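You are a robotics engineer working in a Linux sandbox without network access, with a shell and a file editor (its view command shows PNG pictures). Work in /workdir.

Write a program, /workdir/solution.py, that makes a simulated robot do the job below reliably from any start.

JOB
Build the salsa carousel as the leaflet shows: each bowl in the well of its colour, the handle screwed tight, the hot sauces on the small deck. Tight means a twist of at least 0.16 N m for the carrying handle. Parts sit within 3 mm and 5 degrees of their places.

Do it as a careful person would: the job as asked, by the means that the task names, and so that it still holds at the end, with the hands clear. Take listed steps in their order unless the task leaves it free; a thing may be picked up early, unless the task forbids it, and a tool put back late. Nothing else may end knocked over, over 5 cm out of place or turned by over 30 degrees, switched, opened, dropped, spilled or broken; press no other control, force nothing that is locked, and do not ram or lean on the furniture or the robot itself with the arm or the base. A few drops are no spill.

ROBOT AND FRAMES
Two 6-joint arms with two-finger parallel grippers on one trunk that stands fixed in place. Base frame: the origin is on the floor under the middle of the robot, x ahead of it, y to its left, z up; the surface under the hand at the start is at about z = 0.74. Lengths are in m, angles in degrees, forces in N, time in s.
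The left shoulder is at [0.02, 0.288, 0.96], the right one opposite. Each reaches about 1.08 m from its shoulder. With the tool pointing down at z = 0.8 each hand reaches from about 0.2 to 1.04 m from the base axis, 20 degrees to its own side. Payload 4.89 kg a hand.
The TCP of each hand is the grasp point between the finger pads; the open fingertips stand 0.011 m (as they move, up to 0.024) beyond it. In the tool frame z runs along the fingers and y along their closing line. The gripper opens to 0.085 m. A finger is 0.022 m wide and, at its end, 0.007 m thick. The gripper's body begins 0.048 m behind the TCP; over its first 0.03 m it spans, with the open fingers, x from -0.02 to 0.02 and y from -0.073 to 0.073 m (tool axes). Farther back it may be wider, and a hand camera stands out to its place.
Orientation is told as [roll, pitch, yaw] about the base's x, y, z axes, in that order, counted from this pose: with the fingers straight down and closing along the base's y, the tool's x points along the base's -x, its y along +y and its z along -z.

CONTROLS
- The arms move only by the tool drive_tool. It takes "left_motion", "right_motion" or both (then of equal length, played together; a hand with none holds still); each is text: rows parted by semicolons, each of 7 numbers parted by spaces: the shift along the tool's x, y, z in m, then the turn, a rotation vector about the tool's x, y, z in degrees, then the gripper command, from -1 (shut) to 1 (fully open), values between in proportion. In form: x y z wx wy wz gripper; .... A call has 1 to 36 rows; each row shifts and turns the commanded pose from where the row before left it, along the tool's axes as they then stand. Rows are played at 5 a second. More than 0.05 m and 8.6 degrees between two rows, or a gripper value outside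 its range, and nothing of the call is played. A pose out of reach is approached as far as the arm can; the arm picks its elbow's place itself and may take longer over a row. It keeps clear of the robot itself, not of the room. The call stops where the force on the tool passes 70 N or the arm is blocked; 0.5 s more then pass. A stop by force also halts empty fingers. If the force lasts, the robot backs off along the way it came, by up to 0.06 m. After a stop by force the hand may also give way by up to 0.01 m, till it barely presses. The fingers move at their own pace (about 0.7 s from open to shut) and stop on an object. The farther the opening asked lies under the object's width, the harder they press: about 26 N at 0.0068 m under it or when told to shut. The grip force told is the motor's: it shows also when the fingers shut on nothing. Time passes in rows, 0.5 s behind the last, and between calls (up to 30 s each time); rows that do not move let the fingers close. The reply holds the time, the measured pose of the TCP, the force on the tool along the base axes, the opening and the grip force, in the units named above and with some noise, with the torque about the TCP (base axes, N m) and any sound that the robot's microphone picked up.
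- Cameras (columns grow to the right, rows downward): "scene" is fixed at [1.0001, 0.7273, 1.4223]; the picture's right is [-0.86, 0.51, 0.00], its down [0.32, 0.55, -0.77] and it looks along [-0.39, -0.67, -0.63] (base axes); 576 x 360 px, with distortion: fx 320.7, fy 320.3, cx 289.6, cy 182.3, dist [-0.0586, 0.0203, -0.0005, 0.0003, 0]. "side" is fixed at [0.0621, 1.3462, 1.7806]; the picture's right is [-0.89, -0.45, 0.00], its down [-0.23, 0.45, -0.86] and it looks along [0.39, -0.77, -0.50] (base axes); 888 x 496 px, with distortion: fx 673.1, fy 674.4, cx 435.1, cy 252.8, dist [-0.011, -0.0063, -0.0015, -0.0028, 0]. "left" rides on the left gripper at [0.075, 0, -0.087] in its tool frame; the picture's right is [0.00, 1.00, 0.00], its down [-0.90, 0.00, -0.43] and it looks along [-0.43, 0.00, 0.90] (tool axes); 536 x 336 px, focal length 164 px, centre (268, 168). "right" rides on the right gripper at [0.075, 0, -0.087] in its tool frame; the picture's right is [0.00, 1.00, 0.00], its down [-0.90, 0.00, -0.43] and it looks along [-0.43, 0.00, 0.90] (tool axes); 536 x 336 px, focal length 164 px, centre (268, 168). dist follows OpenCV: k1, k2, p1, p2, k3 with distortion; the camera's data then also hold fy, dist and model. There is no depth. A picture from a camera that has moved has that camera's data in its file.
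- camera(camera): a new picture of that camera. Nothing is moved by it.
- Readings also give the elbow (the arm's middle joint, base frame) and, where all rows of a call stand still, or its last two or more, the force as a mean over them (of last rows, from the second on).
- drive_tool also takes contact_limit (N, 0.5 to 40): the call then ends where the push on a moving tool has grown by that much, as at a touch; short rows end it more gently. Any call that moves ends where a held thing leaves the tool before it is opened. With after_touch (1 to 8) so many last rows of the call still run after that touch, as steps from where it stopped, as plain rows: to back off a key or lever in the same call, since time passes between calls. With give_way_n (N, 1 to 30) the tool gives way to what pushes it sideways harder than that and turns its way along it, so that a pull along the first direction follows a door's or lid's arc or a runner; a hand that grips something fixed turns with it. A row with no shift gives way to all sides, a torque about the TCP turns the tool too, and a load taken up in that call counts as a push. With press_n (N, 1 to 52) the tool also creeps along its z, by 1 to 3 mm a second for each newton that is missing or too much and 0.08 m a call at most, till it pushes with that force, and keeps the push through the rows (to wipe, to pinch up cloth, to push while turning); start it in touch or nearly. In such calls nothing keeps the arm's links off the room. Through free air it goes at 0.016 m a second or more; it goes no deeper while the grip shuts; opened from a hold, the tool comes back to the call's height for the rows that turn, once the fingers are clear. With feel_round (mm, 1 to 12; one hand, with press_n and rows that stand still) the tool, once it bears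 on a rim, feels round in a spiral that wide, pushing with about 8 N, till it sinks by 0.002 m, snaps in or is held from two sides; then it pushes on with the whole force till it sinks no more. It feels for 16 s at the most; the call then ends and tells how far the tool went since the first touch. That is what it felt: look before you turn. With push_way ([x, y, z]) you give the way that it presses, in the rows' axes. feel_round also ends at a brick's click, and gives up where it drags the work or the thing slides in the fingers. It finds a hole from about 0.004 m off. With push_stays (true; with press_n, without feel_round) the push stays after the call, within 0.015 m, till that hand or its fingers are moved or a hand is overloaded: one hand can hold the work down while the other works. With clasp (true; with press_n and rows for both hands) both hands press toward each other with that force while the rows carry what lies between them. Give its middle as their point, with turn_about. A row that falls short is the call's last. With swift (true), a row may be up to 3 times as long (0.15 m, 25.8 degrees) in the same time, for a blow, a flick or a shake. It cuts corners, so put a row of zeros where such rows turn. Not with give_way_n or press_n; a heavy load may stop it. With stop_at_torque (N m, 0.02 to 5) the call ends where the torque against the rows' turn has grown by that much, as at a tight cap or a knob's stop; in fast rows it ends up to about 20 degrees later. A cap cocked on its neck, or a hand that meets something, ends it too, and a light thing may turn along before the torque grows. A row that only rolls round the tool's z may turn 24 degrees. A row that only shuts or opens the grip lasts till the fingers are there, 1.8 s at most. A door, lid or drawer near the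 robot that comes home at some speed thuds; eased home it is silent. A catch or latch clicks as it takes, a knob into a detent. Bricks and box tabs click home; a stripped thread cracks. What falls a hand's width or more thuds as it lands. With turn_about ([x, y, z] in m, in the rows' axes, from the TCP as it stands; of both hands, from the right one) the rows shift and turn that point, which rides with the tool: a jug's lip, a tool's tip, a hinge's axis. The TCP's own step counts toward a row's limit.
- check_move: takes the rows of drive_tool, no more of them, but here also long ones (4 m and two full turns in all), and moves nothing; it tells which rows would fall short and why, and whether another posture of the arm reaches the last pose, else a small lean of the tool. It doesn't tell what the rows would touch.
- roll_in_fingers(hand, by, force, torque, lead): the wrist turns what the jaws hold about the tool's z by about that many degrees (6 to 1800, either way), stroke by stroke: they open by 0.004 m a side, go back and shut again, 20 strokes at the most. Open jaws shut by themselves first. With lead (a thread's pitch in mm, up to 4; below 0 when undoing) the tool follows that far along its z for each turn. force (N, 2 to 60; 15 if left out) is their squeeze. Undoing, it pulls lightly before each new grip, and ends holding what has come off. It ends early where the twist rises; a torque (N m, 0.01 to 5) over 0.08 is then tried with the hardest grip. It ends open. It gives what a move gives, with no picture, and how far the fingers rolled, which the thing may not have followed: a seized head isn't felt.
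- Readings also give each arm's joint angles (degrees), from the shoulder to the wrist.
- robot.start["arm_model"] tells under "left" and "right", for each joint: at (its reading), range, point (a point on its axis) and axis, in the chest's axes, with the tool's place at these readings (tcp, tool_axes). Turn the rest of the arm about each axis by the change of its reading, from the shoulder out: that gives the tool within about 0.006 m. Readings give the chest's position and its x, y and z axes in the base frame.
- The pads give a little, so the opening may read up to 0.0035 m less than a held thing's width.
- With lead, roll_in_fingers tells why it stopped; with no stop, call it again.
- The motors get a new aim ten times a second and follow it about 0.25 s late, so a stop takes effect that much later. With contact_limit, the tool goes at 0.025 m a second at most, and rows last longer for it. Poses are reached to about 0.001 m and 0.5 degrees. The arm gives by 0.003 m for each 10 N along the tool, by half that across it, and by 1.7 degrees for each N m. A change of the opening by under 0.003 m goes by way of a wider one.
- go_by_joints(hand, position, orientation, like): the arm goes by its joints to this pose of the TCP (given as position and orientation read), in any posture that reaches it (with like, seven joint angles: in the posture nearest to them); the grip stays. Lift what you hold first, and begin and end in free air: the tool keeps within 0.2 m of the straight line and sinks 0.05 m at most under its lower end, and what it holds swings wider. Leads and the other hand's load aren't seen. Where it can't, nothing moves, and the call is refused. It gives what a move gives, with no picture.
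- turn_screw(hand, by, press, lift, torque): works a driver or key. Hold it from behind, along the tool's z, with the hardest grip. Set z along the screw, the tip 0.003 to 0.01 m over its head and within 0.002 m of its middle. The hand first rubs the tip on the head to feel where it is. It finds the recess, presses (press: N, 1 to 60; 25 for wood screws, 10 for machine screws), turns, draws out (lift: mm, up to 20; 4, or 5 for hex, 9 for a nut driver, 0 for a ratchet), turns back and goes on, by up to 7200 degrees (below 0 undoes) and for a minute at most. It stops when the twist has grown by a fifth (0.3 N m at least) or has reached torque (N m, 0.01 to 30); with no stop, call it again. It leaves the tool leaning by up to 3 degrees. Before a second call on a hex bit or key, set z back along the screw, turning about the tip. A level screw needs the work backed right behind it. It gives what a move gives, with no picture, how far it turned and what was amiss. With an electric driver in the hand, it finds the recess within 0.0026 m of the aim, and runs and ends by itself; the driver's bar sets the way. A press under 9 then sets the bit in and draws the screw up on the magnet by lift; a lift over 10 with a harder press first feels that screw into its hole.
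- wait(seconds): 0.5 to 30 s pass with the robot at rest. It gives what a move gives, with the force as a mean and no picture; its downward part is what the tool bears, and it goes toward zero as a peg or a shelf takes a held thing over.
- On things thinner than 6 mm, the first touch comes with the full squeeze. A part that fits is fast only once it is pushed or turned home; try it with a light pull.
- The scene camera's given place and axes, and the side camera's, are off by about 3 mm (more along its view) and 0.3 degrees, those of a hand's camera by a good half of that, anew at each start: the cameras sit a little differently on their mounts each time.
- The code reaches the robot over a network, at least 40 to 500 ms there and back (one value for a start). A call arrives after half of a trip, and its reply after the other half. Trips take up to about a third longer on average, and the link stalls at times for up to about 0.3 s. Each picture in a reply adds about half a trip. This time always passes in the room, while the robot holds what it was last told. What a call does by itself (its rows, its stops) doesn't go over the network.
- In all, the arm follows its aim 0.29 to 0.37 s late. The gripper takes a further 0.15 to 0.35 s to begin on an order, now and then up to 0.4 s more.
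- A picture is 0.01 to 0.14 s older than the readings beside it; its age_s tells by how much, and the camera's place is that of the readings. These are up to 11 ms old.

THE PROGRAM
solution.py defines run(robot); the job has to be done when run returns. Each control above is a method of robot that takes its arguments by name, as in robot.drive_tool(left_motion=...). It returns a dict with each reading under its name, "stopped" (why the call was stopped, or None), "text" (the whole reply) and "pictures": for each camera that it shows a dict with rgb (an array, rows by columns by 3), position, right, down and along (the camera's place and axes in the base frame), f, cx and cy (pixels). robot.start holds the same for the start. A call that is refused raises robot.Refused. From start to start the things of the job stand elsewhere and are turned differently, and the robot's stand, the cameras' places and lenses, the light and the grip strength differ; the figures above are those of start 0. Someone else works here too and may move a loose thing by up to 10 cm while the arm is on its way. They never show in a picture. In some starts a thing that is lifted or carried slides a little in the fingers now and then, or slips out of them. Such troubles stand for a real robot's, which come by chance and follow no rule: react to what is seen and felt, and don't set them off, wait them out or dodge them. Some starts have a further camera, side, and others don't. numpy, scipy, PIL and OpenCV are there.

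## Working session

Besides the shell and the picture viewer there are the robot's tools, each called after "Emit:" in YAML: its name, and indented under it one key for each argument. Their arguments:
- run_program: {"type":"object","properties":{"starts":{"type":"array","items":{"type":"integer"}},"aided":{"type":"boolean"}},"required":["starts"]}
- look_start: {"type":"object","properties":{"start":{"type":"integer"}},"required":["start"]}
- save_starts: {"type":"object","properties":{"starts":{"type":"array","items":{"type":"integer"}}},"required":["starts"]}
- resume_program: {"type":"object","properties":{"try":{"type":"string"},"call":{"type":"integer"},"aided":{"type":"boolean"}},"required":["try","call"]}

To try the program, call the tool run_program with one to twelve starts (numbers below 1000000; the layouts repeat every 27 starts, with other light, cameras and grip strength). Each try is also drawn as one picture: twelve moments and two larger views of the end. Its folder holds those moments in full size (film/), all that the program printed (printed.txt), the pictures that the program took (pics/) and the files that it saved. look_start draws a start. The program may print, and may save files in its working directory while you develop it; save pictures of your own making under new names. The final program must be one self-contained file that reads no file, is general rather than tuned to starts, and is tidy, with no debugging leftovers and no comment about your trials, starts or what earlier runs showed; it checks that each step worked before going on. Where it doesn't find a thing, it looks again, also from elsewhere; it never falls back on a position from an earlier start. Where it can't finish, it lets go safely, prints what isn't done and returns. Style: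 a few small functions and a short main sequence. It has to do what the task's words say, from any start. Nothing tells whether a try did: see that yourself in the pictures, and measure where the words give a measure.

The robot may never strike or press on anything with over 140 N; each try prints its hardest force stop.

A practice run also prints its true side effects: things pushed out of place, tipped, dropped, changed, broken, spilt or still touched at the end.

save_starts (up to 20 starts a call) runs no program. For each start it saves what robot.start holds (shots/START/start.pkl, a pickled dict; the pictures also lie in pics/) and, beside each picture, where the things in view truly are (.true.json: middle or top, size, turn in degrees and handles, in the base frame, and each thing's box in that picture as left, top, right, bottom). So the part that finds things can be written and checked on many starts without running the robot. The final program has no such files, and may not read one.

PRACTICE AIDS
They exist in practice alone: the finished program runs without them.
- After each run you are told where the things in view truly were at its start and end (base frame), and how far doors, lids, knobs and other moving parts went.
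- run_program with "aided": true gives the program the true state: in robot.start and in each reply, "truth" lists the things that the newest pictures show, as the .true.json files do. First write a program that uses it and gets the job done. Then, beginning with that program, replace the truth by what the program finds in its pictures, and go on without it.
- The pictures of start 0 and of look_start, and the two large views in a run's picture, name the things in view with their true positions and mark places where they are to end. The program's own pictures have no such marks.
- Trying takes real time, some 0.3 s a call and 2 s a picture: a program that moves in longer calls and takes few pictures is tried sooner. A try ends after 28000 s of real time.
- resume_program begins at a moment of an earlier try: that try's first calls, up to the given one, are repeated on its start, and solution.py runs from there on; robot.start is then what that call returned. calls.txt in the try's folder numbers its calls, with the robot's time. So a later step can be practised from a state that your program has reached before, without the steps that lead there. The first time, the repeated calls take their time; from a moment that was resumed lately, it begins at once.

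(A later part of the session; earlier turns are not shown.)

```bash
cd /workdir && cat src/10_shapes.py src/20_body.py
```

```text
"""Builds the salsa carousel in the leaflet's order.

Every part is a solid of revolution. Its outline serves to find it in the hand cameras' pictures,
to measure how it lies in the fingers, and to keep the arms clear of it.
"""
import contextlib
import itertools
from dataclasses import dataclass, field, replace
from functools import cached_property, lru_cache, partial

import cv2
import numpy as np
from scipy.optimize import least_squares
from scipy.spatial.distance import cdist
from scipy.spatial.transform import Rotation

MM = 0.001
TABLE = 0.74
BOARD = 0.01
HOVER = TABLE + 0.185  # above all that stands on the table
BRINK = 0.16  # loads are kept this far from the table's edge where there is room
OPEN = 0.085
UP = np.array([0.0, 0.0, 1.0])
FINGERS_DOWN = np.diag([-1.0, 1.0, -1.0])
RAY_STEPS = np.cumsum(np.linspace(1.2, 8, 50)) * MM


class Trouble(Exception):
    """A step did not work, but may when tried again."""


class NoWay(Trouble):
    """No grip or route serves both where the part lies and where it is to go."""


class Impossible(Exception):
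    """The job can't be finished."""


# ---------------------------------------------------------------- poses

def frame(position=(0, 0, 0), axes=np.eye(3)):
    pose = np.eye(4)
    pose[:3, :3], pose[:3, 3] = axes, position
    return pose


def turn(order, degrees):
    return Rotation.from_euler(order, degrees, degrees=True).as_matrix()


def outward(pose, points):
    """Points of a frame, or of each of many frames, in the outer frame."""
    origin = pose[:3, 3] if pose.ndim == 2 else pose[..., None, :3, 3]
    return np.asarray(points) @ pose[..., :3, :3].swapaxes(-1, -2) + origin


def inward(pose, points):
    return (np.asarray(points) - pose[:3, 3]) @ pose[:3, :3]


def shifted(pose, step):
    return frame(step) @ pose


def length(vectors):
    return np.sqrt(np.einsum("...i,...i", vectors, vectors))


def unit(vectors):
    return vectors / np.maximum(length(vectors), 1e-9)[..., None]


def compass(degrees):
    angle = np.radians(degrees)
    return np.stack([np.cos(angle), np.sin(angle), 0 * angle], -1)


def bearing(vector):
    return np.degrees(np.arctan2(vector[1], vector[0]))


def lean(pose, away_from=UP):
    return np.degrees(np.arccos(np.clip(pose[..., :3, 2] @ away_from, -1, 1)))


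def angle_between(pose, other):
    return np.degrees(np.arccos(np.clip((pose[..., :3, :3] * other[..., :3, :3]).sum((-1, -2)) / 2 - 0.5, -1, 1)))


def swing(start, end):
    """The shortest turn from one direction to another."""
    return Rotation.from_rotvec(unit(np.cross(start, end)) * np.arccos(np.clip(start @ end, -1, 1)))


@lru_cache(None)
def spins(step):
    return np.array([frame(axes=turn("z", angle)) for angle in range(0, 360, step)])


# ---------------------------------------------------------------- the parts

@dataclass(eq=False)
class Kind:
    """A kind of part; all its measures are in mm."""
    name: str
    outline: list       # (radius, height), from the underside out, up and in again
    colours: list       # (colour, radius, height) of circles that show that colour from most sides
    grip: tuple         # width, and height of the fingers' lowest corner
    leans: tuple        # the angles from upright at which it may rest
    stripes: tuple = ()  # (radius, height) of printed borders
    wells: dict = field(default_factory=dict)  # name: bearing
    well_circle: float = 0
    well_outline: tuple = ()

    @cached_property
    def radius(self):
        return max(r for r, _ in self.outline) * MM

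    @cached_property
    def height(self):
        return max(z for _, z in self.outline) * MM

    @cached_property
    def bound(self):
        return np.hypot(self.radius, self.height / 2)

    @cached_property
    def distances(self):
        """Signed distance from the outline, on a half-millimetre grid with a border of 20 mm."""
        solid = np.zeros((int(self.height * 2000) + 81, int(self.radius * 2000) + 41), np.uint8)
        cv2.fillPoly(solid, [np.int32(np.array(self.outline) * 2 + (0, 40))], 1)
        outside, inside = (cv2.distanceTransform(s, cv2.DIST_L2, 5) for s in (1 - solid, solid))
        return (outside - np.maximum(inside - 1, 0)) / 2000

    def seat(self, well):
        return (compass(self.wells[well]) * self.well_circle + UP * self.well_outline[-1][1]) * MM


def bowl(colour):
    outline = [(0, 0), (19, 0), (21, 5), (27, 19), (28.6, 36.3), (26.2, 36.3), (24.2, 20), (17.5, 5.5), (0, 5.5)]
    return Kind(f"{colour} bowl", outline, [(colour, 21, 27)], (57, 16), (0, 22, 75, 180))


FOOT = Kind("foot", [(0, 0), (80, 0), (80, 19.5), (76, 24), (4.7, 24), (4.7, 152), (3.8, 153), (3.8, 167), (0, 167)],
            [("slate", 65, 20), ("slate", 30, 20)], (9.4, 35), (0,))
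RING = Kind("bearing ring", [(5.5, 0), (25, 0), (25, 10), (5.5, 10), (5.5, 0)],
            [("white", 16, 10)], (50, 2), (0, 16))
LARGE_DECK = Kind("large deck", [(5.5, 0), (110, 0), (109.5, 14), (20, 14), (20, 36), (5.5, 36), (5.5, 0)],
                  [("wood", 36, 14)], (40, 16.5), (0,), (), {"yellow": 45, "blue": 135, "red": 225, "green": 315},
                  78, ((30.3, 14.3), (23, 14), (0, 8)))
BOWLS = {colour: bowl(colour) for colour in ("blue", "yellow", "green", "red")}
SPACER = Kind("spacer tube", [(5.5, 0), (11.8, 0), (11.8, 49.7), (5.5, 49.7), (5.5, 0)],
              [("black", 6, 12), ("black", 6, 40)], (24, 22), (0, 90))
SMALL_DECK = Kind("small deck", [(5.5, 0), (65, 0), (65, 14), (12.5, 14), (12.5, 34), (5.5, 34), (5.5, 0)],
                  [("wood", 24, 14), ("wood", 56, 14)], (25, 16.5), (0,), (),
                  {"first": 30, "second": 150, "third": 270}, 43, ((16.5, 14), (0, 4.7)))
HANDLE = Kind("carrying handle", [(0, 0), (11.5, 0), (11.5, 16), (8.6, 25), (8.6, 66), (15.7, 74), (15.7, 91.5),
                                  (12, 96.3), (0, 96.3)], [("brown", 3, 35), ("brown", 8, 82)], (31.5, 68), (0, 87))
BOTTLE = Kind("hot sauce", [(0, 0), (14.5, 0), (15, 14), (14.7, 54), (12.5, 63), (6.5, 73), (6.2, 84), (8, 84),
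                            (8, 96), (0, 96)], [("red", 9, 60), ("green", 3, 91)], (30, 30), (0, 90),
              ((15, 16), (15, 21), (15, 47), (15, 52)))


@dataclass(eq=False)
class Part:
    """A part and its pose: the origin lies in the middle of its underside, z runs along its axis."""
    kind: Kind
    pose: np.ndarray = None
    found: bool = False
    built_in: bool = False
    failed_grasps: tuple = ()

    @property
    def base(self):
        return self.pose[:3, 3]

    @property
    def middle(self):
        return outward(self.pose, UP * self.kind.height / 2)

    def well(self, name):
        return Place(lambda: self.pose @ frame(self.kind.seat(name)))

    def swap_ends(self):
        """Counts a ring or tube, whose ends are alike, from its other end."""
        if self.kind in (RING, SPACER):
            self.pose = self.pose @ frame(UP * self.kind.height, turn("x", 180))

    def give_up(self, grasp):
        """Notes that a grasp failed; the part has to be looked for anew."""
        self.found, self.failed_grasps = False, (*self.failed_grasps, grasp)

    def distance(self, points):
        local, grid = inward(self.pose, points), self.kind.distances
        row, column = local[..., 2] * 2000 + 40.5, np.hypot(local[..., 0], local[..., 1]) * 2000 + 0.5
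        near_row, near_column = np.clip(row, 0, grid.shape[0] - 1), np.minimum(column, grid.shape[1] - 1)
        beyond = np.hypot(row - near_row, column - near_column) / 2000
        return grid[near_row.astype(int), near_column.astype(int)] + beyond


@dataclass
class Place:
    """Where a part is to go."""
    pose: callable          # gives the pose from what is known by now
    depth: float = 0.012    # how far above that the part first meets its guide
    spin_step: int = 15     # the part may be turned by multiples of this
    dead_ends: tuple = ()   # (hand, tilt of its grip) with which no route led there

    def holds(self, part, sunk=5 * MM):
        """Whether the part was seen upright in this place, or by so much deeper."""
        miss = part.base - self.pose()[:3, 3]
        return part.found and length(miss[:2]) < 4 * MM and -sunk < miss[2] < 2.7 * MM and lean(part.pose) < 5


@dataclass
class Box:
    """A block that spans its size from the pose's origin."""
    pose: np.ndarray
    size: tuple

    def distance(self, points):
        half = np.array(self.size) / 2
        beyond = abs(inward(self.pose, points) - half) - abs(half)
        return length(np.maximum(beyond, 0)) + np.minimum(beyond.max(-1), 0)


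def circle(radius, height):
    """Points on a circle round z, with their radial directions and their tangents."""
    radial = compass(np.linspace(0, 360, int(np.clip(radius / MM * 1.3, 12, 48)), endpoint=False))
    return radial * radius + UP * height, radial, np.cross(UP, radial)


def revolved_edges(outline, eye, stripes=()):
    """Yields (points, tangents) of the creases, stripes and silhouette that face the eye."""
    corners = np.array(outline) * MM
    ways = unit(np.diff(corners, axis=0))
    for (radius, height), before, after in zip(corners[1:], ways, ways[1:]):
        points, radial, tangents = circle(radius, height)
        one, other = (((radial * way[1] - UP * way[0]) * (eye - points)).sum(1) > 0 for way in (before, after))
        shown = one | other if before @ after < 0.65 else one ^ other
        yield points[shown], tangents[shown]
    for radius, height in np.reshape(stripes, (-1, 2)) * MM:
        points, radial, tangents = circle(radius, height)
        shown = (radial * unit(eye - points)).sum(1) > 0.3
        yield points[shown], tangents[shown]
    for start, end, way in zip(corners, corners[1:], ways):
        count = int(length(end - start) / 0.005 + 0.5)
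        if way[1] < 0.2 or not count:
            continue
        cosine = (start[0] + way[0] / way[1] * (eye[2] - start[1])) / max(length(eye[:2]), 1e-6)
        along = start + np.outer((np.arange(count) + 0.5) / count, end - start)
        for side in (-1, 1) if abs(cosine) < 0.95 else ():
            radial = compass(bearing(eye) + side * np.degrees(np.arccos(cosine)))
            yield along @ np.array([radial, UP]), np.tile(radial * way[0] + UP * way[1], (count, 1))


def edges(part, eye):
    """Points and tangents, in the part's frame, of the edges that it shows to an eye."""
    kind, eye = part.kind, inward(part.pose, eye)
    found = list(revolved_edges(kind.outline, eye, kind.stripes))
    for well in kind.wells:
        middle = kind.seat(well) * (1, 1, 0)
        for radius, height in kind.well_outline[:-1]:
            points, _, tangents = circle(radius * MM, height * MM)
            found.append((points + middle, tangents))
    return tuple(np.concatenate(column) for column in zip(*found))


def patches(part):
    """Yields (colour, points) for the part's coloured areas."""
    for colour, radius, height in part.kind.colours:
        yield colour, outward(part.pose, circle(radius * MM, height * MM)[0][::2])
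    for colour in part.kind.wells.keys() & BOWLS.keys():
        yield colour, outward(part.pose, part.kind.seat(colour) + circle(0.012, 0.003)[0][::3])


def shell(part):
    """Points all over the part's surface."""
    corners = np.array(part.kind.outline) * MM
    rings = [np.linspace(a, b, int(length(b - a) / 0.015) + 1, endpoint=False) for a, b in zip(corners, corners[1:])]
    return outward(part.pose, np.concatenate([circle(*ring)[0] for ring in np.concatenate(rings)]))


def sketch(*parts):
    """Forty points of each part's surface."""
    return np.concatenate([points[np.linspace(0, len(points) - 1, 40, dtype=int)] for points in map(shell, parts)])


def hidden(points, eye, parts):
    """Which of the points lie behind one of the parts, seen from the eye."""
    rays, blocked = unit(eye - points), np.zeros(len(points), bool)
    for part in parts:
        nearest = np.clip(((part.middle - points) * rays).sum(1), 0, length(eye - points))[:, None]
        near = length(points + nearest * rays - part.middle) < part.kind.bound
        if near.any():
            steps = RAY_STEPS[RAY_STEPS < 2 * part.kind.bound, None, None] + np.maximum(nearest[near] - part.kind.bound, 0)
            blocked[near] |= (part.distance(points[near] + steps * rays[near]) < -0.7 * MM).any(0)
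    return blocked


# ---------------------------------------------------------------- the robot's body

SHOULDERS = {"left": np.array([0.06, 0.42, 0.96]), "right": np.array([0.06, -0.42, 0.96])}
LINK_RADIUS = 0.045
CAMERA_PLACE = np.array([0.075, 0, -0.087])


def fingertip(width):
    """How far the fingertips stand beyond the TCP at this opening."""
    return np.sqrt(0.05715 ** 2 - (width / 2 - 0.005) ** 2) - 0.0321


def beads(start, end, radius):
    """Balls (x, y, z, radius) that fill a rounded bar."""
    count = int(length(np.subtract(end, start)) / radius) + 2
    return np.c_[np.linspace(start, end, count), np.full(count, radius)]


@lru_cache(None)
def hand_balls(opening):
    """The gripper with its camera as balls in the tool frame."""
    half, tip = opening / 2 / MM, fingertip(opening) / MM
    knuckle = (55 + half / 5, -64 - half / 1.8)
    links = [((half + 3.7, tip - 3.5), (half + 3.7, tip - 35), 3.9, (-7.5, 0, 7.5)),
             ((half + 7, tip - 22), (half + 8, tip - 45), 6.5, (-5, 5)),
             ((half + 8, tip - 43), (half + 25, tip - 51), 7, (-6, 6)),
             ((half + 8, tip - 45), (13, -77), 6.5, (-13, 0, 13)),
             ((half + 25, tip - 51), knuckle, 7, (-7, 7))]
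    bars = [((x, side * a[0], a[1]), (x, side * b[0], b[1]), radius)
            for a, b, radius, across in links for x in across for side in (-1, 1)]
    bars += [((x, -14, -55), (x, 14, -55), 7) for x in (-12, 0, 12)]
    bars += [((0, -25, -78), (0, 25, -78), 22), ((0, 0, -103), (0, 0, -150), 38), ((-44, 0, -100), (-44, 0, -115), 16),
             ((40, 0, -125), (75, 0, -110), 14), ((82, -8, -101), (82, 8, -101), 19)]
    return np.concatenate([beads(*bar) for bar in bars]) * MM


def posture(side, poses):
    """For tool poses: the middles of the balls that fill the arm, and the strain, infinite where out of reach."""
    inner, along = 1 if side == "right" else -1, poses[..., :3, 2]
    shoulder, wrist = SHOULDERS[side], poses[..., :3, 3] - 0.242 * along
    out = wrist - shoulder
    slew = np.arctan2(out[..., 1], out[..., 0]) - inner * np.arcsin(np.minimum(0.127 / length(out[..., :2]), 1))
    across = compass(np.degrees(slew) + 90)
    ahead, sideways = unit(np.cross(along, across)), abs((across * along).sum(-1))
    forearm_end = wrist - 0.1 * ahead - 0.127 * inner * across
    stretch, chord = length(forearm_end - shoulder), unit(forearm_end - shoulder)
    halfway = (stretch / 2 + 0.0135 / stretch)[..., None]
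    elbow = shoulder + chord * halfway + np.cross(chord, across) * np.sqrt(np.maximum(0.425 ** 2 - halfway ** 2, 0))
    bars = [(wrist + 0.07 * along, wrist - 0.02 * along, 4), (wrist, wrist - 0.12 * ahead, 4),
            (wrist - 0.1 * ahead, forearm_end - 0.025 * inner * across, 5), (forearm_end, elbow, 9)]
    roll = np.degrees(np.arctan2((ahead * poses[..., :3, 1]).sum(-1), -(ahead * poses[..., :3, 0]).sum(-1)))
    loads = np.array([0.27 / stretch, (stretch / 0.805) ** 3, abs(roll) / 165, sideways / 0.9])
    strain = np.where(loads.max(0) < 1, 3 * (loads ** 6).sum(0), np.inf)
    return np.concatenate([np.linspace(a, b, count, axis=-2) for a, b, count in bars], -2), strain
```

```bash
cd /workdir && cat src/30_views.py src/40_search.py
```

```text
# ---------------------------------------------------------------- pictures

# Brightness, red over green and blue over green, as logarithms counted from the table's wood; then the spread.
TONES = {"wood": (-0.08, 0.1, -0.05, 0.2), "brown": (-0.16, 0.1, -0.15, 0.27), "white": (0.14, -0.23, 0.35, 0.25),
         "slate": (-0.13, -0.21, 0.35, 0.35), "black": (-0.5, -0.13, 0.2, 0.5), "board": (0.04, -0.47, 0.33, 0.25),
         "red": (-0.3, 0.9, 0.12, 0.8), "green": (-0.2, -0.8, -0.55, 0.85), "yellow": (-0.15, -0.04, -1.35, 1.1),
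         "blue": (-0.25, -0.6, 0.97, 0.65)}


class View:
    """A hand camera's picture, with the robot's balls as they stood when it was taken."""

    def __init__(self, picture, camera, balls):
        axes = Rotation.from_matrix(np.array([picture[way] for way in ("right", "down", "along")]).T)
        self.given_pose = frame(picture["position"], axes.as_matrix())
        self.rgb, self.camera, self.balls = np.asarray(picture["rgb"], np.uint8), camera, balls
        self.focal, self.centre = picture["f"], np.array([picture["cx"], picture["cy"]]) - 0.5

    @property
    def pose(self):
        return self.given_pose @ self.camera.mount

    @property
    def eye(self):
        return self.pose[:3, 3]

    @lru_cache(10)
    def slopes(self):
        smooth = cv2.GaussianBlur(np.float32(self.rgb), (0, 0), 0.6)
        return [cv2.Scharr(smooth, -1, *order, scale=1 / 32) for order in ((1, 0), (0, 1))]

    def project(self, points):
        local = inward(self.pose, points)
        return local[..., :2] / np.maximum(local[..., 2:], 0.005) * self.focal + self.centre

    def rays(self, pixels):
        return unit(np.insert((pixels - self.centre) / self.focal, 2, 1, axis=-1))

    def shows(self, points):
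        inside = (abs(self.project(points) - self.centre) < self.centre - 3).all(-1)
        inside[inside] = ~behind_balls(points[inside], self.eye, self.balls)
        return inside

    @cached_property
    def worth(self):
        """For each pixel: 0 where it shows the robot, else the more the steeper it looks down."""
        rows, columns = self.rgb.shape[:2]
        pixels = np.stack(np.meshgrid(np.arange(1.5, columns, 4), np.arange(1.5, rows, 4)), -1)
        rays = self.rays(pixels) @ self.pose[:3, :3].T
        worth = np.clip(-rays[..., 2], 0, 1) ** 6 * ~behind_balls(self.eye + rays, self.eye, self.balls)
        return cv2.resize(cv2.erode(np.float32(worth), None, borderValue=0), (columns, rows))

    def tones(self, rgb):
        mix = np.float32([[0.11, 0.11, 0.11], [1, -1, 0], [0, -1, 1]])
        return np.log(rgb / np.float32(self.camera.table_colour) / np.float32(1.1) + np.float32(0.09)) @ mix.T


@dataclass(eq=False)
class Camera:
    """How a hand camera sits off its given place, and the colour in which it shows the table."""
    mount: np.ndarray = field(default_factory=frame)
    table_colour: tuple = (150, 120, 80)


def behind_balls(points, eye, balls):
    rays, centres = np.float32(unit(points - eye)), np.float32(balls[:, :3] - eye)
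    along = rays @ centres.T
    grazing = np.sqrt(np.maximum(length(centres) ** 2 - (balls[:, 3] + MM) ** 2, 1e-6))
    return ((along > np.float32(grazing)) & (along < length(points - eye)[..., None])).any(-1)


def sample(image, pixels):
    return cv2.remap(image, np.float32(pixels), None, cv2.INTER_CUBIC, borderMode=cv2.BORDER_REPLICATE)


def likeness(tones, colour):
    typical = np.float32(TONES[colour])
    return np.maximum(1 - (length(tones - typical[:3]) / typical[3]) ** 2, 0)


def nudge(step):
    return frame(step[:3], Rotation.from_rotvec(step[3:]).as_matrix())


def matched_rays(views):
    """Rows of (view number, ray, other view's number, its ray) for features that two views share."""
    sift, found, rows = cv2.SIFT_create(contrastThreshold=0.015, enable_precise_upscale=True), [], []
    for number, view in enumerate(views):
        spots, looks = sift.detectAndCompute(cv2.cvtColor(view.rgb, cv2.COLOR_RGB2GRAY), np.uint8(view.worth > 0))
        if len(spots) > 1:
            found.append((np.insert(view.rays(cv2.KeyPoint_convert(spots)), 0, number, axis=1), looks))
    for (rays, looks), (other_rays, other_looks) in itertools.combinations(found, 2):
        rows += [np.r_[rays[best.queryIdx], other_rays[best.trainIdx]]
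                 for best, second in cv2.BFMatcher().knnMatch(looks, other_looks, k=2)
                 if best.distance < 0.75 * second.distance]
    return np.reshape(rows, (-1, 2, 4))


def table_colour(views, table):
    spots = outward(table.pose, np.mgrid[0.02:0.5:0.02, 0.1:1.2:0.02, :1].reshape(3, -1).T)
    seen = [(view, spots[view.shows(spots) & (length(spots - view.eye) < 0.45)]) for view in views]
    rgb = np.concatenate([sample(view.rgb, view.project(near)[None])[0] for view, near in seen if len(near)])
    return np.median(rgb[(rgb[:, 0] > 1.12 * rgb[:, 1]) & (rgb[:, 1] > 1.12 * rgb[:, 2])], 0)


def calibrate(cameras, views, table):
    """Takes the table's colour in each camera, and sets the mounts so that the rays to one feature meet."""
    def misses(steps, pairs):
        for camera, step in zip(cameras, steps.reshape(-1, 6) * 0.003):
            camera.mount = nudge(step)
        poses = np.array([view.pose for view in views])[pairs[..., 0].astype(int)]
        one, other = np.einsum("nkij,nkj->kni", poses[..., :3, :3], pairs[..., 1:])
        baseline = poses[:, 1, :3, 3] - poses[:, 0, :3, 3]
        spread = np.hypot(length(np.cross(baseline, one)), length(np.cross(baseline, other)))
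        return (np.cross(one, other) * baseline).sum(1) / (spread + 1e-4) / 0.002

    for camera in cameras:
        camera.table_colour = table_colour([view for view in views if view.camera is camera], table)
    start, pairs = np.zeros(6 * len(cameras)), matched_rays(views)
    pairs = pairs[abs(misses(start, pairs)) < 10]
    best = least_squares(lambda steps: np.r_[misses(steps, pairs), steps / 2], start, loss="cauchy")
    misses(best.x, pairs)


# ---------------------------------------------------------------- fitting a part to pictures

FREE, RESTING = (10, 10, 10, 20, 20, 20), (10, 10, 0.05, 0.05, 0.05, 20)


def edge_search(part, view, others, blur):
    """Looks across each of the part's visible edges for edges in the picture, within a few blurs (mm).

    Gives their offsets in blurs, their strengths (0 to 1) and how each offset changes with the part's pose.
    """
    points, tangents = edges(part, view.eye)
    points, tangents = outward(part.pose, points), tangents @ part.pose[:3, :3].T
    seen = view.shows(points)
    seen[seen] = ~hidden(points[seen], view.eye, [part, *others])
    points, tangents, steps = points[seen], tangents[seen], np.linspace(-4, 4, 21 + int(8 * blur))
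    if not seen.any():
        return np.zeros((0, len(steps) - 2)), np.zeros((0, len(steps) - 2)), np.zeros((0, 6))
    pixels, scale = view.project(points), max(0.7, blur * MM * view.focal / length(view.eye - part.middle))
    normals = unit(view.project(points + tangents * 1e-4) - pixels) @ [[0, 1], [-1, 0]]
    by_x, by_y = (sample(slope, pixels[:, None] + scale * steps[:, None] * normals[:, None]) for slope in view.slopes())
    cosine, sine = normals.T[..., None, None]
    across, along = length(by_x * cosine + by_y * sine), length(by_y * cosine - by_x * sine)
    before, here, after = across[:, :-2], across[:, 1:-1], across[:, 2:]
    contrast = np.maximum(here - 1.5 * along[:, 1:-1], 0) * ((here > before) & (here >= after))
    strengths = contrast ** 2 / (contrast ** 2 + (0.02 * length(view.camera.table_colour)) ** 2)
    between = np.clip((after - before) / np.maximum(2 * here - before - after, 1e-6), -1, 1) / 2
    by_shift = np.stack([((view.project(points + way) - pixels) * normals).sum(1) for way in np.eye(3) * 1e-5], 1) / 1e-5
    motion = np.c_[by_shift, np.cross(points - part.middle, by_shift)] / scale
    return steps[1:-1] + between * (steps[1] - steps[0]), strengths, motion


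def fit(part, views, others, blurs, play):
    """The part, moved until its edges lie on those in the pictures, within a play of so many mm and degrees."""
    stiffness, moved = np.diag(1 / np.r_[np.multiply(play[:3], MM), np.radians(play[3:])] ** 2), np.zeros(6)
    for blur in blurs:
        found = [edge_search(part, view, others, blur) for view in views]
        offsets, strengths, motion = (np.concatenate(column) for column in zip(*found))
        step = np.zeros(6)
        for _ in range(10):
            pulls = strengths * np.exp(-(offsets - (motion @ step)[:, None]) ** 2 / 2)
            pulls /= 4 * (pulls.sum(1, keepdims=True) + 0.3)
            step = np.linalg.solve(motion.T * pulls.sum(1) @ motion + stiffness,
                                   motion.T @ (pulls * offsets).sum(1) - stiffness @ moved)
        moved += step
        part = replace(part, pose=frame(part.middle) @ nudge(step) @ frame(-part.middle) @ part.pose)
    return part


def support(part, views, others):
    """The share of the part's visible edges that the pictures confirm."""
    found = [edge_search(part, view, others, 1.2) for view in views]
    offsets, strengths, _ = (np.concatenate(column) for column in zip(*found))
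    return (strengths * np.exp(-offsets ** 2 / 3)).max(1).sum() / (len(offsets) + 3)


def best_fit(guesses, views, others, play=FREE):
    """The best confirmed fit from these guesses, and its support; a coarse fit has to beat the fine ones."""
    def best(blurs):
        fits = [fit(guess, views, others, blurs, play) for guess in guesses]
        return max(((part, support(part, views, others)) for part in fits), key=lambda scored: scored[1])

    return plainer(best((2, 1, 0.5)), best((7, 4, 2, 1, 0.5)), 0.02)


def plainer(plain, other, handicap=0.06):
    return plain if plain[1] + handicap > other[1] else other


def colour_support(part, views, others):
    scores = []
    for colour, points in patches(part):
        seen = [(view, points[view.shows(points) & ~hidden(points, view.eye, others)]) for view in views]
        tones = [view.tones(sample(view.rgb, view.project(spots)[None])[0]) for view, spots in seen if len(spots)]
        scores += [likeness(np.concatenate(tones), colour).mean()] if tones else []
    return np.mean(scores) if scores else 0.0


def good_views(part, views, others):
    """The views, eight at most, that show much of the part from close by."""
    points = shell(part)[::7]
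    shares = [(view.shows(points) & ~hidden(points, view.eye, others)).mean() for view in views]
    worth = [(share > 0.35) * share / length(view.eye - part.middle) ** 2 for view, share in zip(views, shares)]
    return [views[number] for number in np.argsort(worth)[::-1][:8] if worth[number] > 2.5]


# ---------------------------------------------------------------- finding things

TABLE_SIZE, LEAFLET_SIZE = (0.8, 1.2), (0.297, 0.42)
PEGS = np.array([(-0.005, -0.05, BOARD / 2), (-0.005, -0.115, BOARD / 2)])  # from the right board's middle


class Mosaic:
    """Pictures laid over one another on level planes; they agree on what lies in that plane."""
    CORNER, CELL, SHAPE, LAYER = np.array([0.25, -0.85]), 0.003, (400, 540), 0.005

    def __init__(self, views):
        self.views, self.layers = views, {}
        self.tones = [np.int16(1000 * view.tones(cv2.GaussianBlur(np.float32(view.rgb), (0, 0), 0.7))) for view in views]

    def place(self, cell):
        return np.insert(self.CORNER + np.asarray(cell) * self.CELL, 2, 0, axis=-1)

    def layer(self, look, level):
        """In per cent: the mean likeness to a colour, or for "edges" cosine and sine of the doubled direction."""
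        if (look, level) not in self.layers:
            total = np.zeros((1 + (look == "edges"), *self.SHAPE), np.float32)
            weight = np.full(self.SHAPE, 0.01, np.float32)
            for view, tones in zip(self.views, self.tones):
                (rows, columns), (tones, worth) = self.flatten(view, TABLE + level * self.LAYER, tones, view.worth)
                tones = tones / np.float32(1000)
                total[:, rows, columns] += worth * (edge_directions(tones) if look == "edges" else likeness(tones, look))
                weight[rows, columns] += worth
            self.layers[look, level] = np.int8(np.round(100 * total / weight))
        return self.layers[look, level]

    def flatten(self, view, height, *images, size=300):
        first = np.clip(np.int32((view.eye[:2] - self.CORNER) / self.CELL) - size // 2, 0, np.subtract(self.SHAPE, size))
        lens = np.c_[np.eye(3, 2) * view.focal, np.append(view.centre, 1)]
        plane = np.c_[(0, self.CELL, 0), (self.CELL, 0, 0), self.place(first) + UP * height - view.eye]
        flat = [cv2.warpPerspective(image, lens @ view.pose[:3, :3].T @ plane, (size, size),
                                    flags=cv2.INTER_LINEAR | cv2.WARP_INVERSE_MAP) for image in images]
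        return tuple(slice(start, start + size) for start in first), flat

    def mean_at(self, look, points, factors):
        """For each cell: the mean of a look over these points, shifted to that cell."""
        total, every = np.zeros(self.SHAPE, np.float32), len(points) // 70 + 1
        for point, weights in zip(points[::every], np.float32(factors)[::every]):
            offset = np.int32(np.round(point[:2] / self.CELL))
            source, target = (tuple(map(slice, np.maximum(way, 0), self.SHAPE + way)) for way in (offset, -offset))
            for plane, weight in zip(self.layer(look, round((point[2] - TABLE) / self.LAYER)), weights):
                total[target] += plane[source] * weight
        return total / (100 * len(points[::every]))

    def match(self, points, tangents, areas=()):
        """For each cell: how well these edges and coloured areas fit when shifted there."""
        x, y = tangents.T[:2]
        outline = self.mean_at("edges", points, np.c_[y * y - x * x, -2 * x * y])
        colour = np.mean([self.mean_at(colour, spots, np.ones_like(spots)) for colour, spots in areas] or [1], 0)
        return np.maximum(outline, 0) * np.float32(colour + 0.15)

    def peaks(self, poses, pattern):
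        """Yields the poses, shifted to where pattern(pose) fits, the best first."""
        best, which = np.zeros(self.SHAPE, np.float32), np.zeros(self.SHAPE, int)
        for number, pose in enumerate(poses):
            score = self.match(*pattern(pose))
            which[score > best], best = number, np.maximum(best, score)
        cells = np.argwhere((best >= cv2.dilate(best, np.ones((9, 9)))) & (best > 0.1 * best.max()))
        for cell in sorted(map(tuple, cells), key=lambda cell: -best[cell]):
            yield shifted(poses[which[cell]], self.place(cell))

    def boards(self):
        painted = cv2.morphologyEx(np.uint8(self.layer("board", 2)[0] > 40), cv2.MORPH_OPEN, np.ones((3, 3)))
        for patch in cv2.findContours(painted, cv2.RETR_EXTERNAL, cv2.CHAIN_APPROX_SIMPLE)[0]:
            (column, row), sides, angle = cv2.minAreaRect(patch)
            quarters = round(angle / 90)
            size = np.append((np.roll(sides, quarters + 1) + 2) * self.CELL, BOARD)
            if cv2.contourArea(patch) * self.CELL ** 2 > 0.006:
                middle = frame(self.place((row, column)) + UP * (TABLE + BOARD / 2), turn("z", 90 * quarters - angle))
                yield Box(middle @ frame(-size / 2), size)


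def edge_directions(tones):
    by_x, by_y = (cv2.Sobel(tones, -1, *order, scale=1 / 8) for order in ((0, 1), (1, 0)))
    doubled = [cv2.transform(product, np.array([[9, 1, 0.5]])) for product in (by_x ** 2 - by_y ** 2, 2 * by_x * by_y)]
    return doubled / (cv2.magnitude(*doubled) + np.float32(0.03 ** 2))


def rectangle(size):
    """Points and tangents round a rectangle that spans size from the origin."""
    corners = np.array([(0, 0, 0), (1, 0, 0), (1, 1, 0), (0, 1, 0), (0, 0, 0)]) * (*size, 0)
    points = np.concatenate([np.linspace(a, b, 19)[1:-1] for a, b in zip(corners, corners[1:])])
    return points, np.repeat(unit(np.diff(corners, axis=0)), 17, axis=0)


def table_pattern(pose):
    points, tangents = rectangle(TABLE_SIZE)
    return outward(pose, points), tangents


def leaflet_pattern(pose):
    points, tangents = rectangle(LEAFLET_SIZE)
    low = points[:, 0] < 0.12
    margin = outward(pose, points + 0.012 * np.cross(UP, tangents))
    return outward(pose, points[low]), tangents[low] @ pose[:3, :3].T, [("white", margin[low])]


def part_pattern(part):
    eye = part.middle + (0.001, 0, 1)
    points, tangents = edges(part, eye)
    seen = ~hidden(outward(part.pose, points), eye, [part])
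    return outward(part.pose, points[seen]), tangents[seen] @ part.pose[:3, :3].T, patches(part)


def resting_pose(kind, tip, spin):
    """The pose in which a part, tipped toward a bearing, rests on the ground with its middle over the origin."""
    part = Part(kind, frame(axes=turn("yz", (tip, spin))))
    return shifted(part.pose, -part.middle * (1, 1, 0) - UP * shell(part)[:, 2].min())


def resting_poses(kind, floors):
    for tip in kind.leans:
        for spin in range(0, 360, 360 if tip % 180 == 0 and not kind.wells else 15 if kind.wells or tip > 80 else 45):
            yield from (shifted(resting_pose(kind, tip, spin), UP * floor) for floor in floors)


def turned(part, axes):
    return replace(part, pose=frame(part.middle, axes) @ frame(-part.middle) @ part.pose)


def settled_fit(seed, views, others, floors):
    """Fits a part from a rough pose; it is taken to stand upright on a floor unless the pictures deny that."""
    part, score = best_fit([seed, turned(seed, turn("z", 180))] if lean(seed.pose) > 10 else [seed], views, others)
    if part.pose[:3, 2] @ (-1, 0, 2) < 0:
        part.swap_ends()
    if lean(part.pose) > 9:
        return part, score
    upright = turned(part, swing(part.pose[:3, 2], UP).as_matrix())
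    upright.pose[2, 3] = min(floors, key=lambda floor: abs(floor - upright.base[2]))
    return plainer(best_fit([upright], views, others, RESTING), (part, score))


class Scene:
    """What is known of the table and the things on it."""

    def __init__(self):
        self.foot, self.large_deck, self.small_deck = Part(FOOT, built_in=True), Part(LARGE_DECK), Part(SMALL_DECK)
        self.ring, self.spacer, self.handle = Part(RING), Part(SPACER), Part(HANDLE)
        self.bowls = {colour: Part(kind) for colour, kind in BOWLS.items()}
        self.bottles = [Part(BOTTLE) for _ in SMALL_DECK.wells]
        self.parts = [self.foot, self.large_deck, self.small_deck, *self.bowls.values(), *self.bottles,
                      self.handle, self.spacer, self.ring]
        self.table, self.boards, self.obstacles = None, [], []

    def map_furniture(self, mosaic):
        table = next(mosaic.peaks([frame(UP * TABLE)], table_pattern))
        leaning = [frame(UP * TABLE, turn("yz", (-63, spin))) for spin in range(-12, 13, 2)]
        leaflet = next(mosaic.peaks(leaning, leaflet_pattern))
        self.table, self.boards = Box(table, (*TABLE_SIZE, -TABLE)), list(mosaic.boards())
        wall = Box(shifted(table, (-1, 0, -1)), (3, -1, 3))
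        window = Box(shifted(table, (-1, 0, 0.53)), (1.17, 0.05, 1))
        next_counter = Box(shifted(table, (0, TABLE_SIZE[1] + 0.025, 0)), (1, 1, 0.08))
        self.obstacles = [wall, window, next_counter, Box(leaflet, (*LEAFLET_SIZE, -0.3))]
        for board in sorted(self.boards, key=lambda board: board.pose[1, 3])[:1]:
            self.obstacles += [Box(board.pose @ frame(peg), (0, 0, 0.005)) for peg in PEGS + board.size / 2]

    def others(self, *left_out):
        return [part for part in self.parts if part.found and part not in left_out]

    @property
    def top_plate(self):
        return next((part for part in (self.small_deck, self.large_deck, self.foot) if part.built_in), None)

    def put(self, part, pose):
        """Notes a part's pose; all that is built in moves with the carousel's top plate."""
        if part is self.top_plate and part.pose is not None:
            step = pose @ np.linalg.inv(part.pose) if part is self.large_deck else frame(pose[:3, 3] - part.base)
            for other in self.parts:
                other.pose = step @ other.pose if other.built_in else other.pose
        part.pose = pose

    def from_edge(self, points):
        return points[..., 0] - self.table.pose[0, 3]

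    def floor_distance(self, points):
        return np.min([points[..., 2] - TABLE, *(board.distance(points) for board in self.boards)], 0)

    def distance(self, points, *left_out):
        """From the points to the nearest obstacle or part; exact up to 0.06 m."""
        gaps = np.min([obstacle.distance(points) - 0.008 for obstacle in self.obstacles], 0)
        for part in self.others(*left_out):
            near = length(points - part.middle) < part.kind.bound + 0.1
            gaps[near] = np.minimum(gaps[near], part.distance(points[near]))
        return gaps

    def can_rest(self, part, slack):
        """Whether the part is over the table, touches something and sticks in nothing."""
        points, things = shell(part), (self.table, *self.boards, *self.obstacles, *self.others())
        gap = min(thing.distance(points).min() for thing in things)
        twin = any(length(other.middle - part.middle) < 0.018 for other in self.others(self.foot))
        over_table = self.table.distance(part.middle * (1, 1, 0) + UP * TABLE) < slack
        return over_table and not twin and -slack < gap < slack + BOARD

    def search(self, mosaic, floors=(TABLE, TABLE + BOARD)):
        """Finds the missing parts that the pictures show."""
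        for part in (part for part in self.parts if not part.found):
            kind, others, best = part.kind, self.others(), 0.45
            peaks = mosaic.peaks(list(resting_poses(kind, floors)), lambda pose: part_pattern(Part(kind, pose)))
            seeds = (Part(kind, pose) for pose in itertools.islice(peaks, 150))
            for seed in itertools.islice((seed for seed in seeds if self.can_rest(seed, 0.012)), 10):
                views = good_views(seed, mosaic.views, others)
                if len(views) < 2 or best > 0.65:
                    continue
                fitted, score = settled_fit(seed, views, others, floors)
                score *= min(colour_support(fitted, views, others) / 0.25, 1)
                if score > best and self.can_rest(fitted, 0.004):
                    part.found, best = True, score
                    self.put(part, fitted.pose)

    def measure(self, part, views, may_tip=True):
        """Fits a resting part to new pictures; it goes missing if they should show it and don't."""
        others = self.others(part)
        views = good_views(part, views, others)
        if views:
            sights = unit(np.array([view.eye for view in views]) - part.middle)
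            fitted, score = best_fit([part], views, others, RESTING)
            if may_tip and (sights @ sights.T).min() < 0.9:
                fitted, score = plainer((fitted, score), best_fit([part], views, others), 0.08)
            part.found = score > min(0.26 + 30 * length(fitted.middle - part.middle), 0.5)
            self.put(part, fitted.pose if part.found else part.pose)
        return bool(views) and part.found

    def confirm(self, views, around, *left_out):
        """Checks that the loose parts near a point are still there."""
        for part in self.others(*left_out):
            if not part.built_in and length((part.middle - around)[:2]) < 0.2 + part.kind.radius:
                seen = good_views(part, views, self.others(part))
                if seen and support(part, seen, self.others(part)) < 0.3:
                    self.measure(part, seen)

    def measure_carousel(self, views):
        if self.top_plate:
            self.measure(self.top_plate, views, may_tip=False)

    def on_rod(self, height, spin=0, spin_step=15):
        return Place(lambda: frame(self.foot.base + UP * height, turn("z", spin)), FOOT.height - height, spin_step)

    def sidestep(self, part):
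        """The level step that takes a part out from under the decks, if it is under one."""
        steps = [np.zeros(3)]
        for deck in (deck for deck in (self.large_deck, self.small_deck) if deck.built_in):
            points = shell(part) - deck.base
            overlap = deck.kind.radius + 0.008 - length(points[points[:, 2] < -0.005, :2]).min(initial=1)
            steps.append(unit(points.mean(0) * (1, 1, 0)) * max(overlap, 0))
        return max(steps, key=length)

    def ground(self, radius):
        """Spots on the table's near half that have level ground all round."""
        spots = outward(self.table.pose, np.mgrid[radius:0.4:0.01, 0.2:1.1:0.01, :1].reshape(3, -1).T)
        on_board = (self.floor_distance(spots[:, None] + circle(radius, BOARD / 2)[0]) < 0).mean(1)
        return (spots + np.outer(on_board, UP * BOARD))[on_board % 1 == 0]

    def free_spots(self, part, radius):
        """Yields empty spots away from the carousel, the handiest first."""
        spots = self.ground(radius + 0.012)
        room = np.min([self.distance(spots + UP * height, part) for height in (0.005, 0.03)], 0) - radius
        costs = length(spots - part.base) / 2 - 6 * np.minimum(room, 0.06) + abs(self.from_edge(spots) - BRINK)
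        costs[(room < 0.015) | (length(spots - self.foot.base) < LARGE_DECK.radius + radius + 0.04)] = np.inf
        for _ in range(18):
            if np.isfinite(costs.min()):
                spot = spots[costs.argmin()]
                costs[length(spots - spot) < 0.1] = np.inf
                yield spot
```

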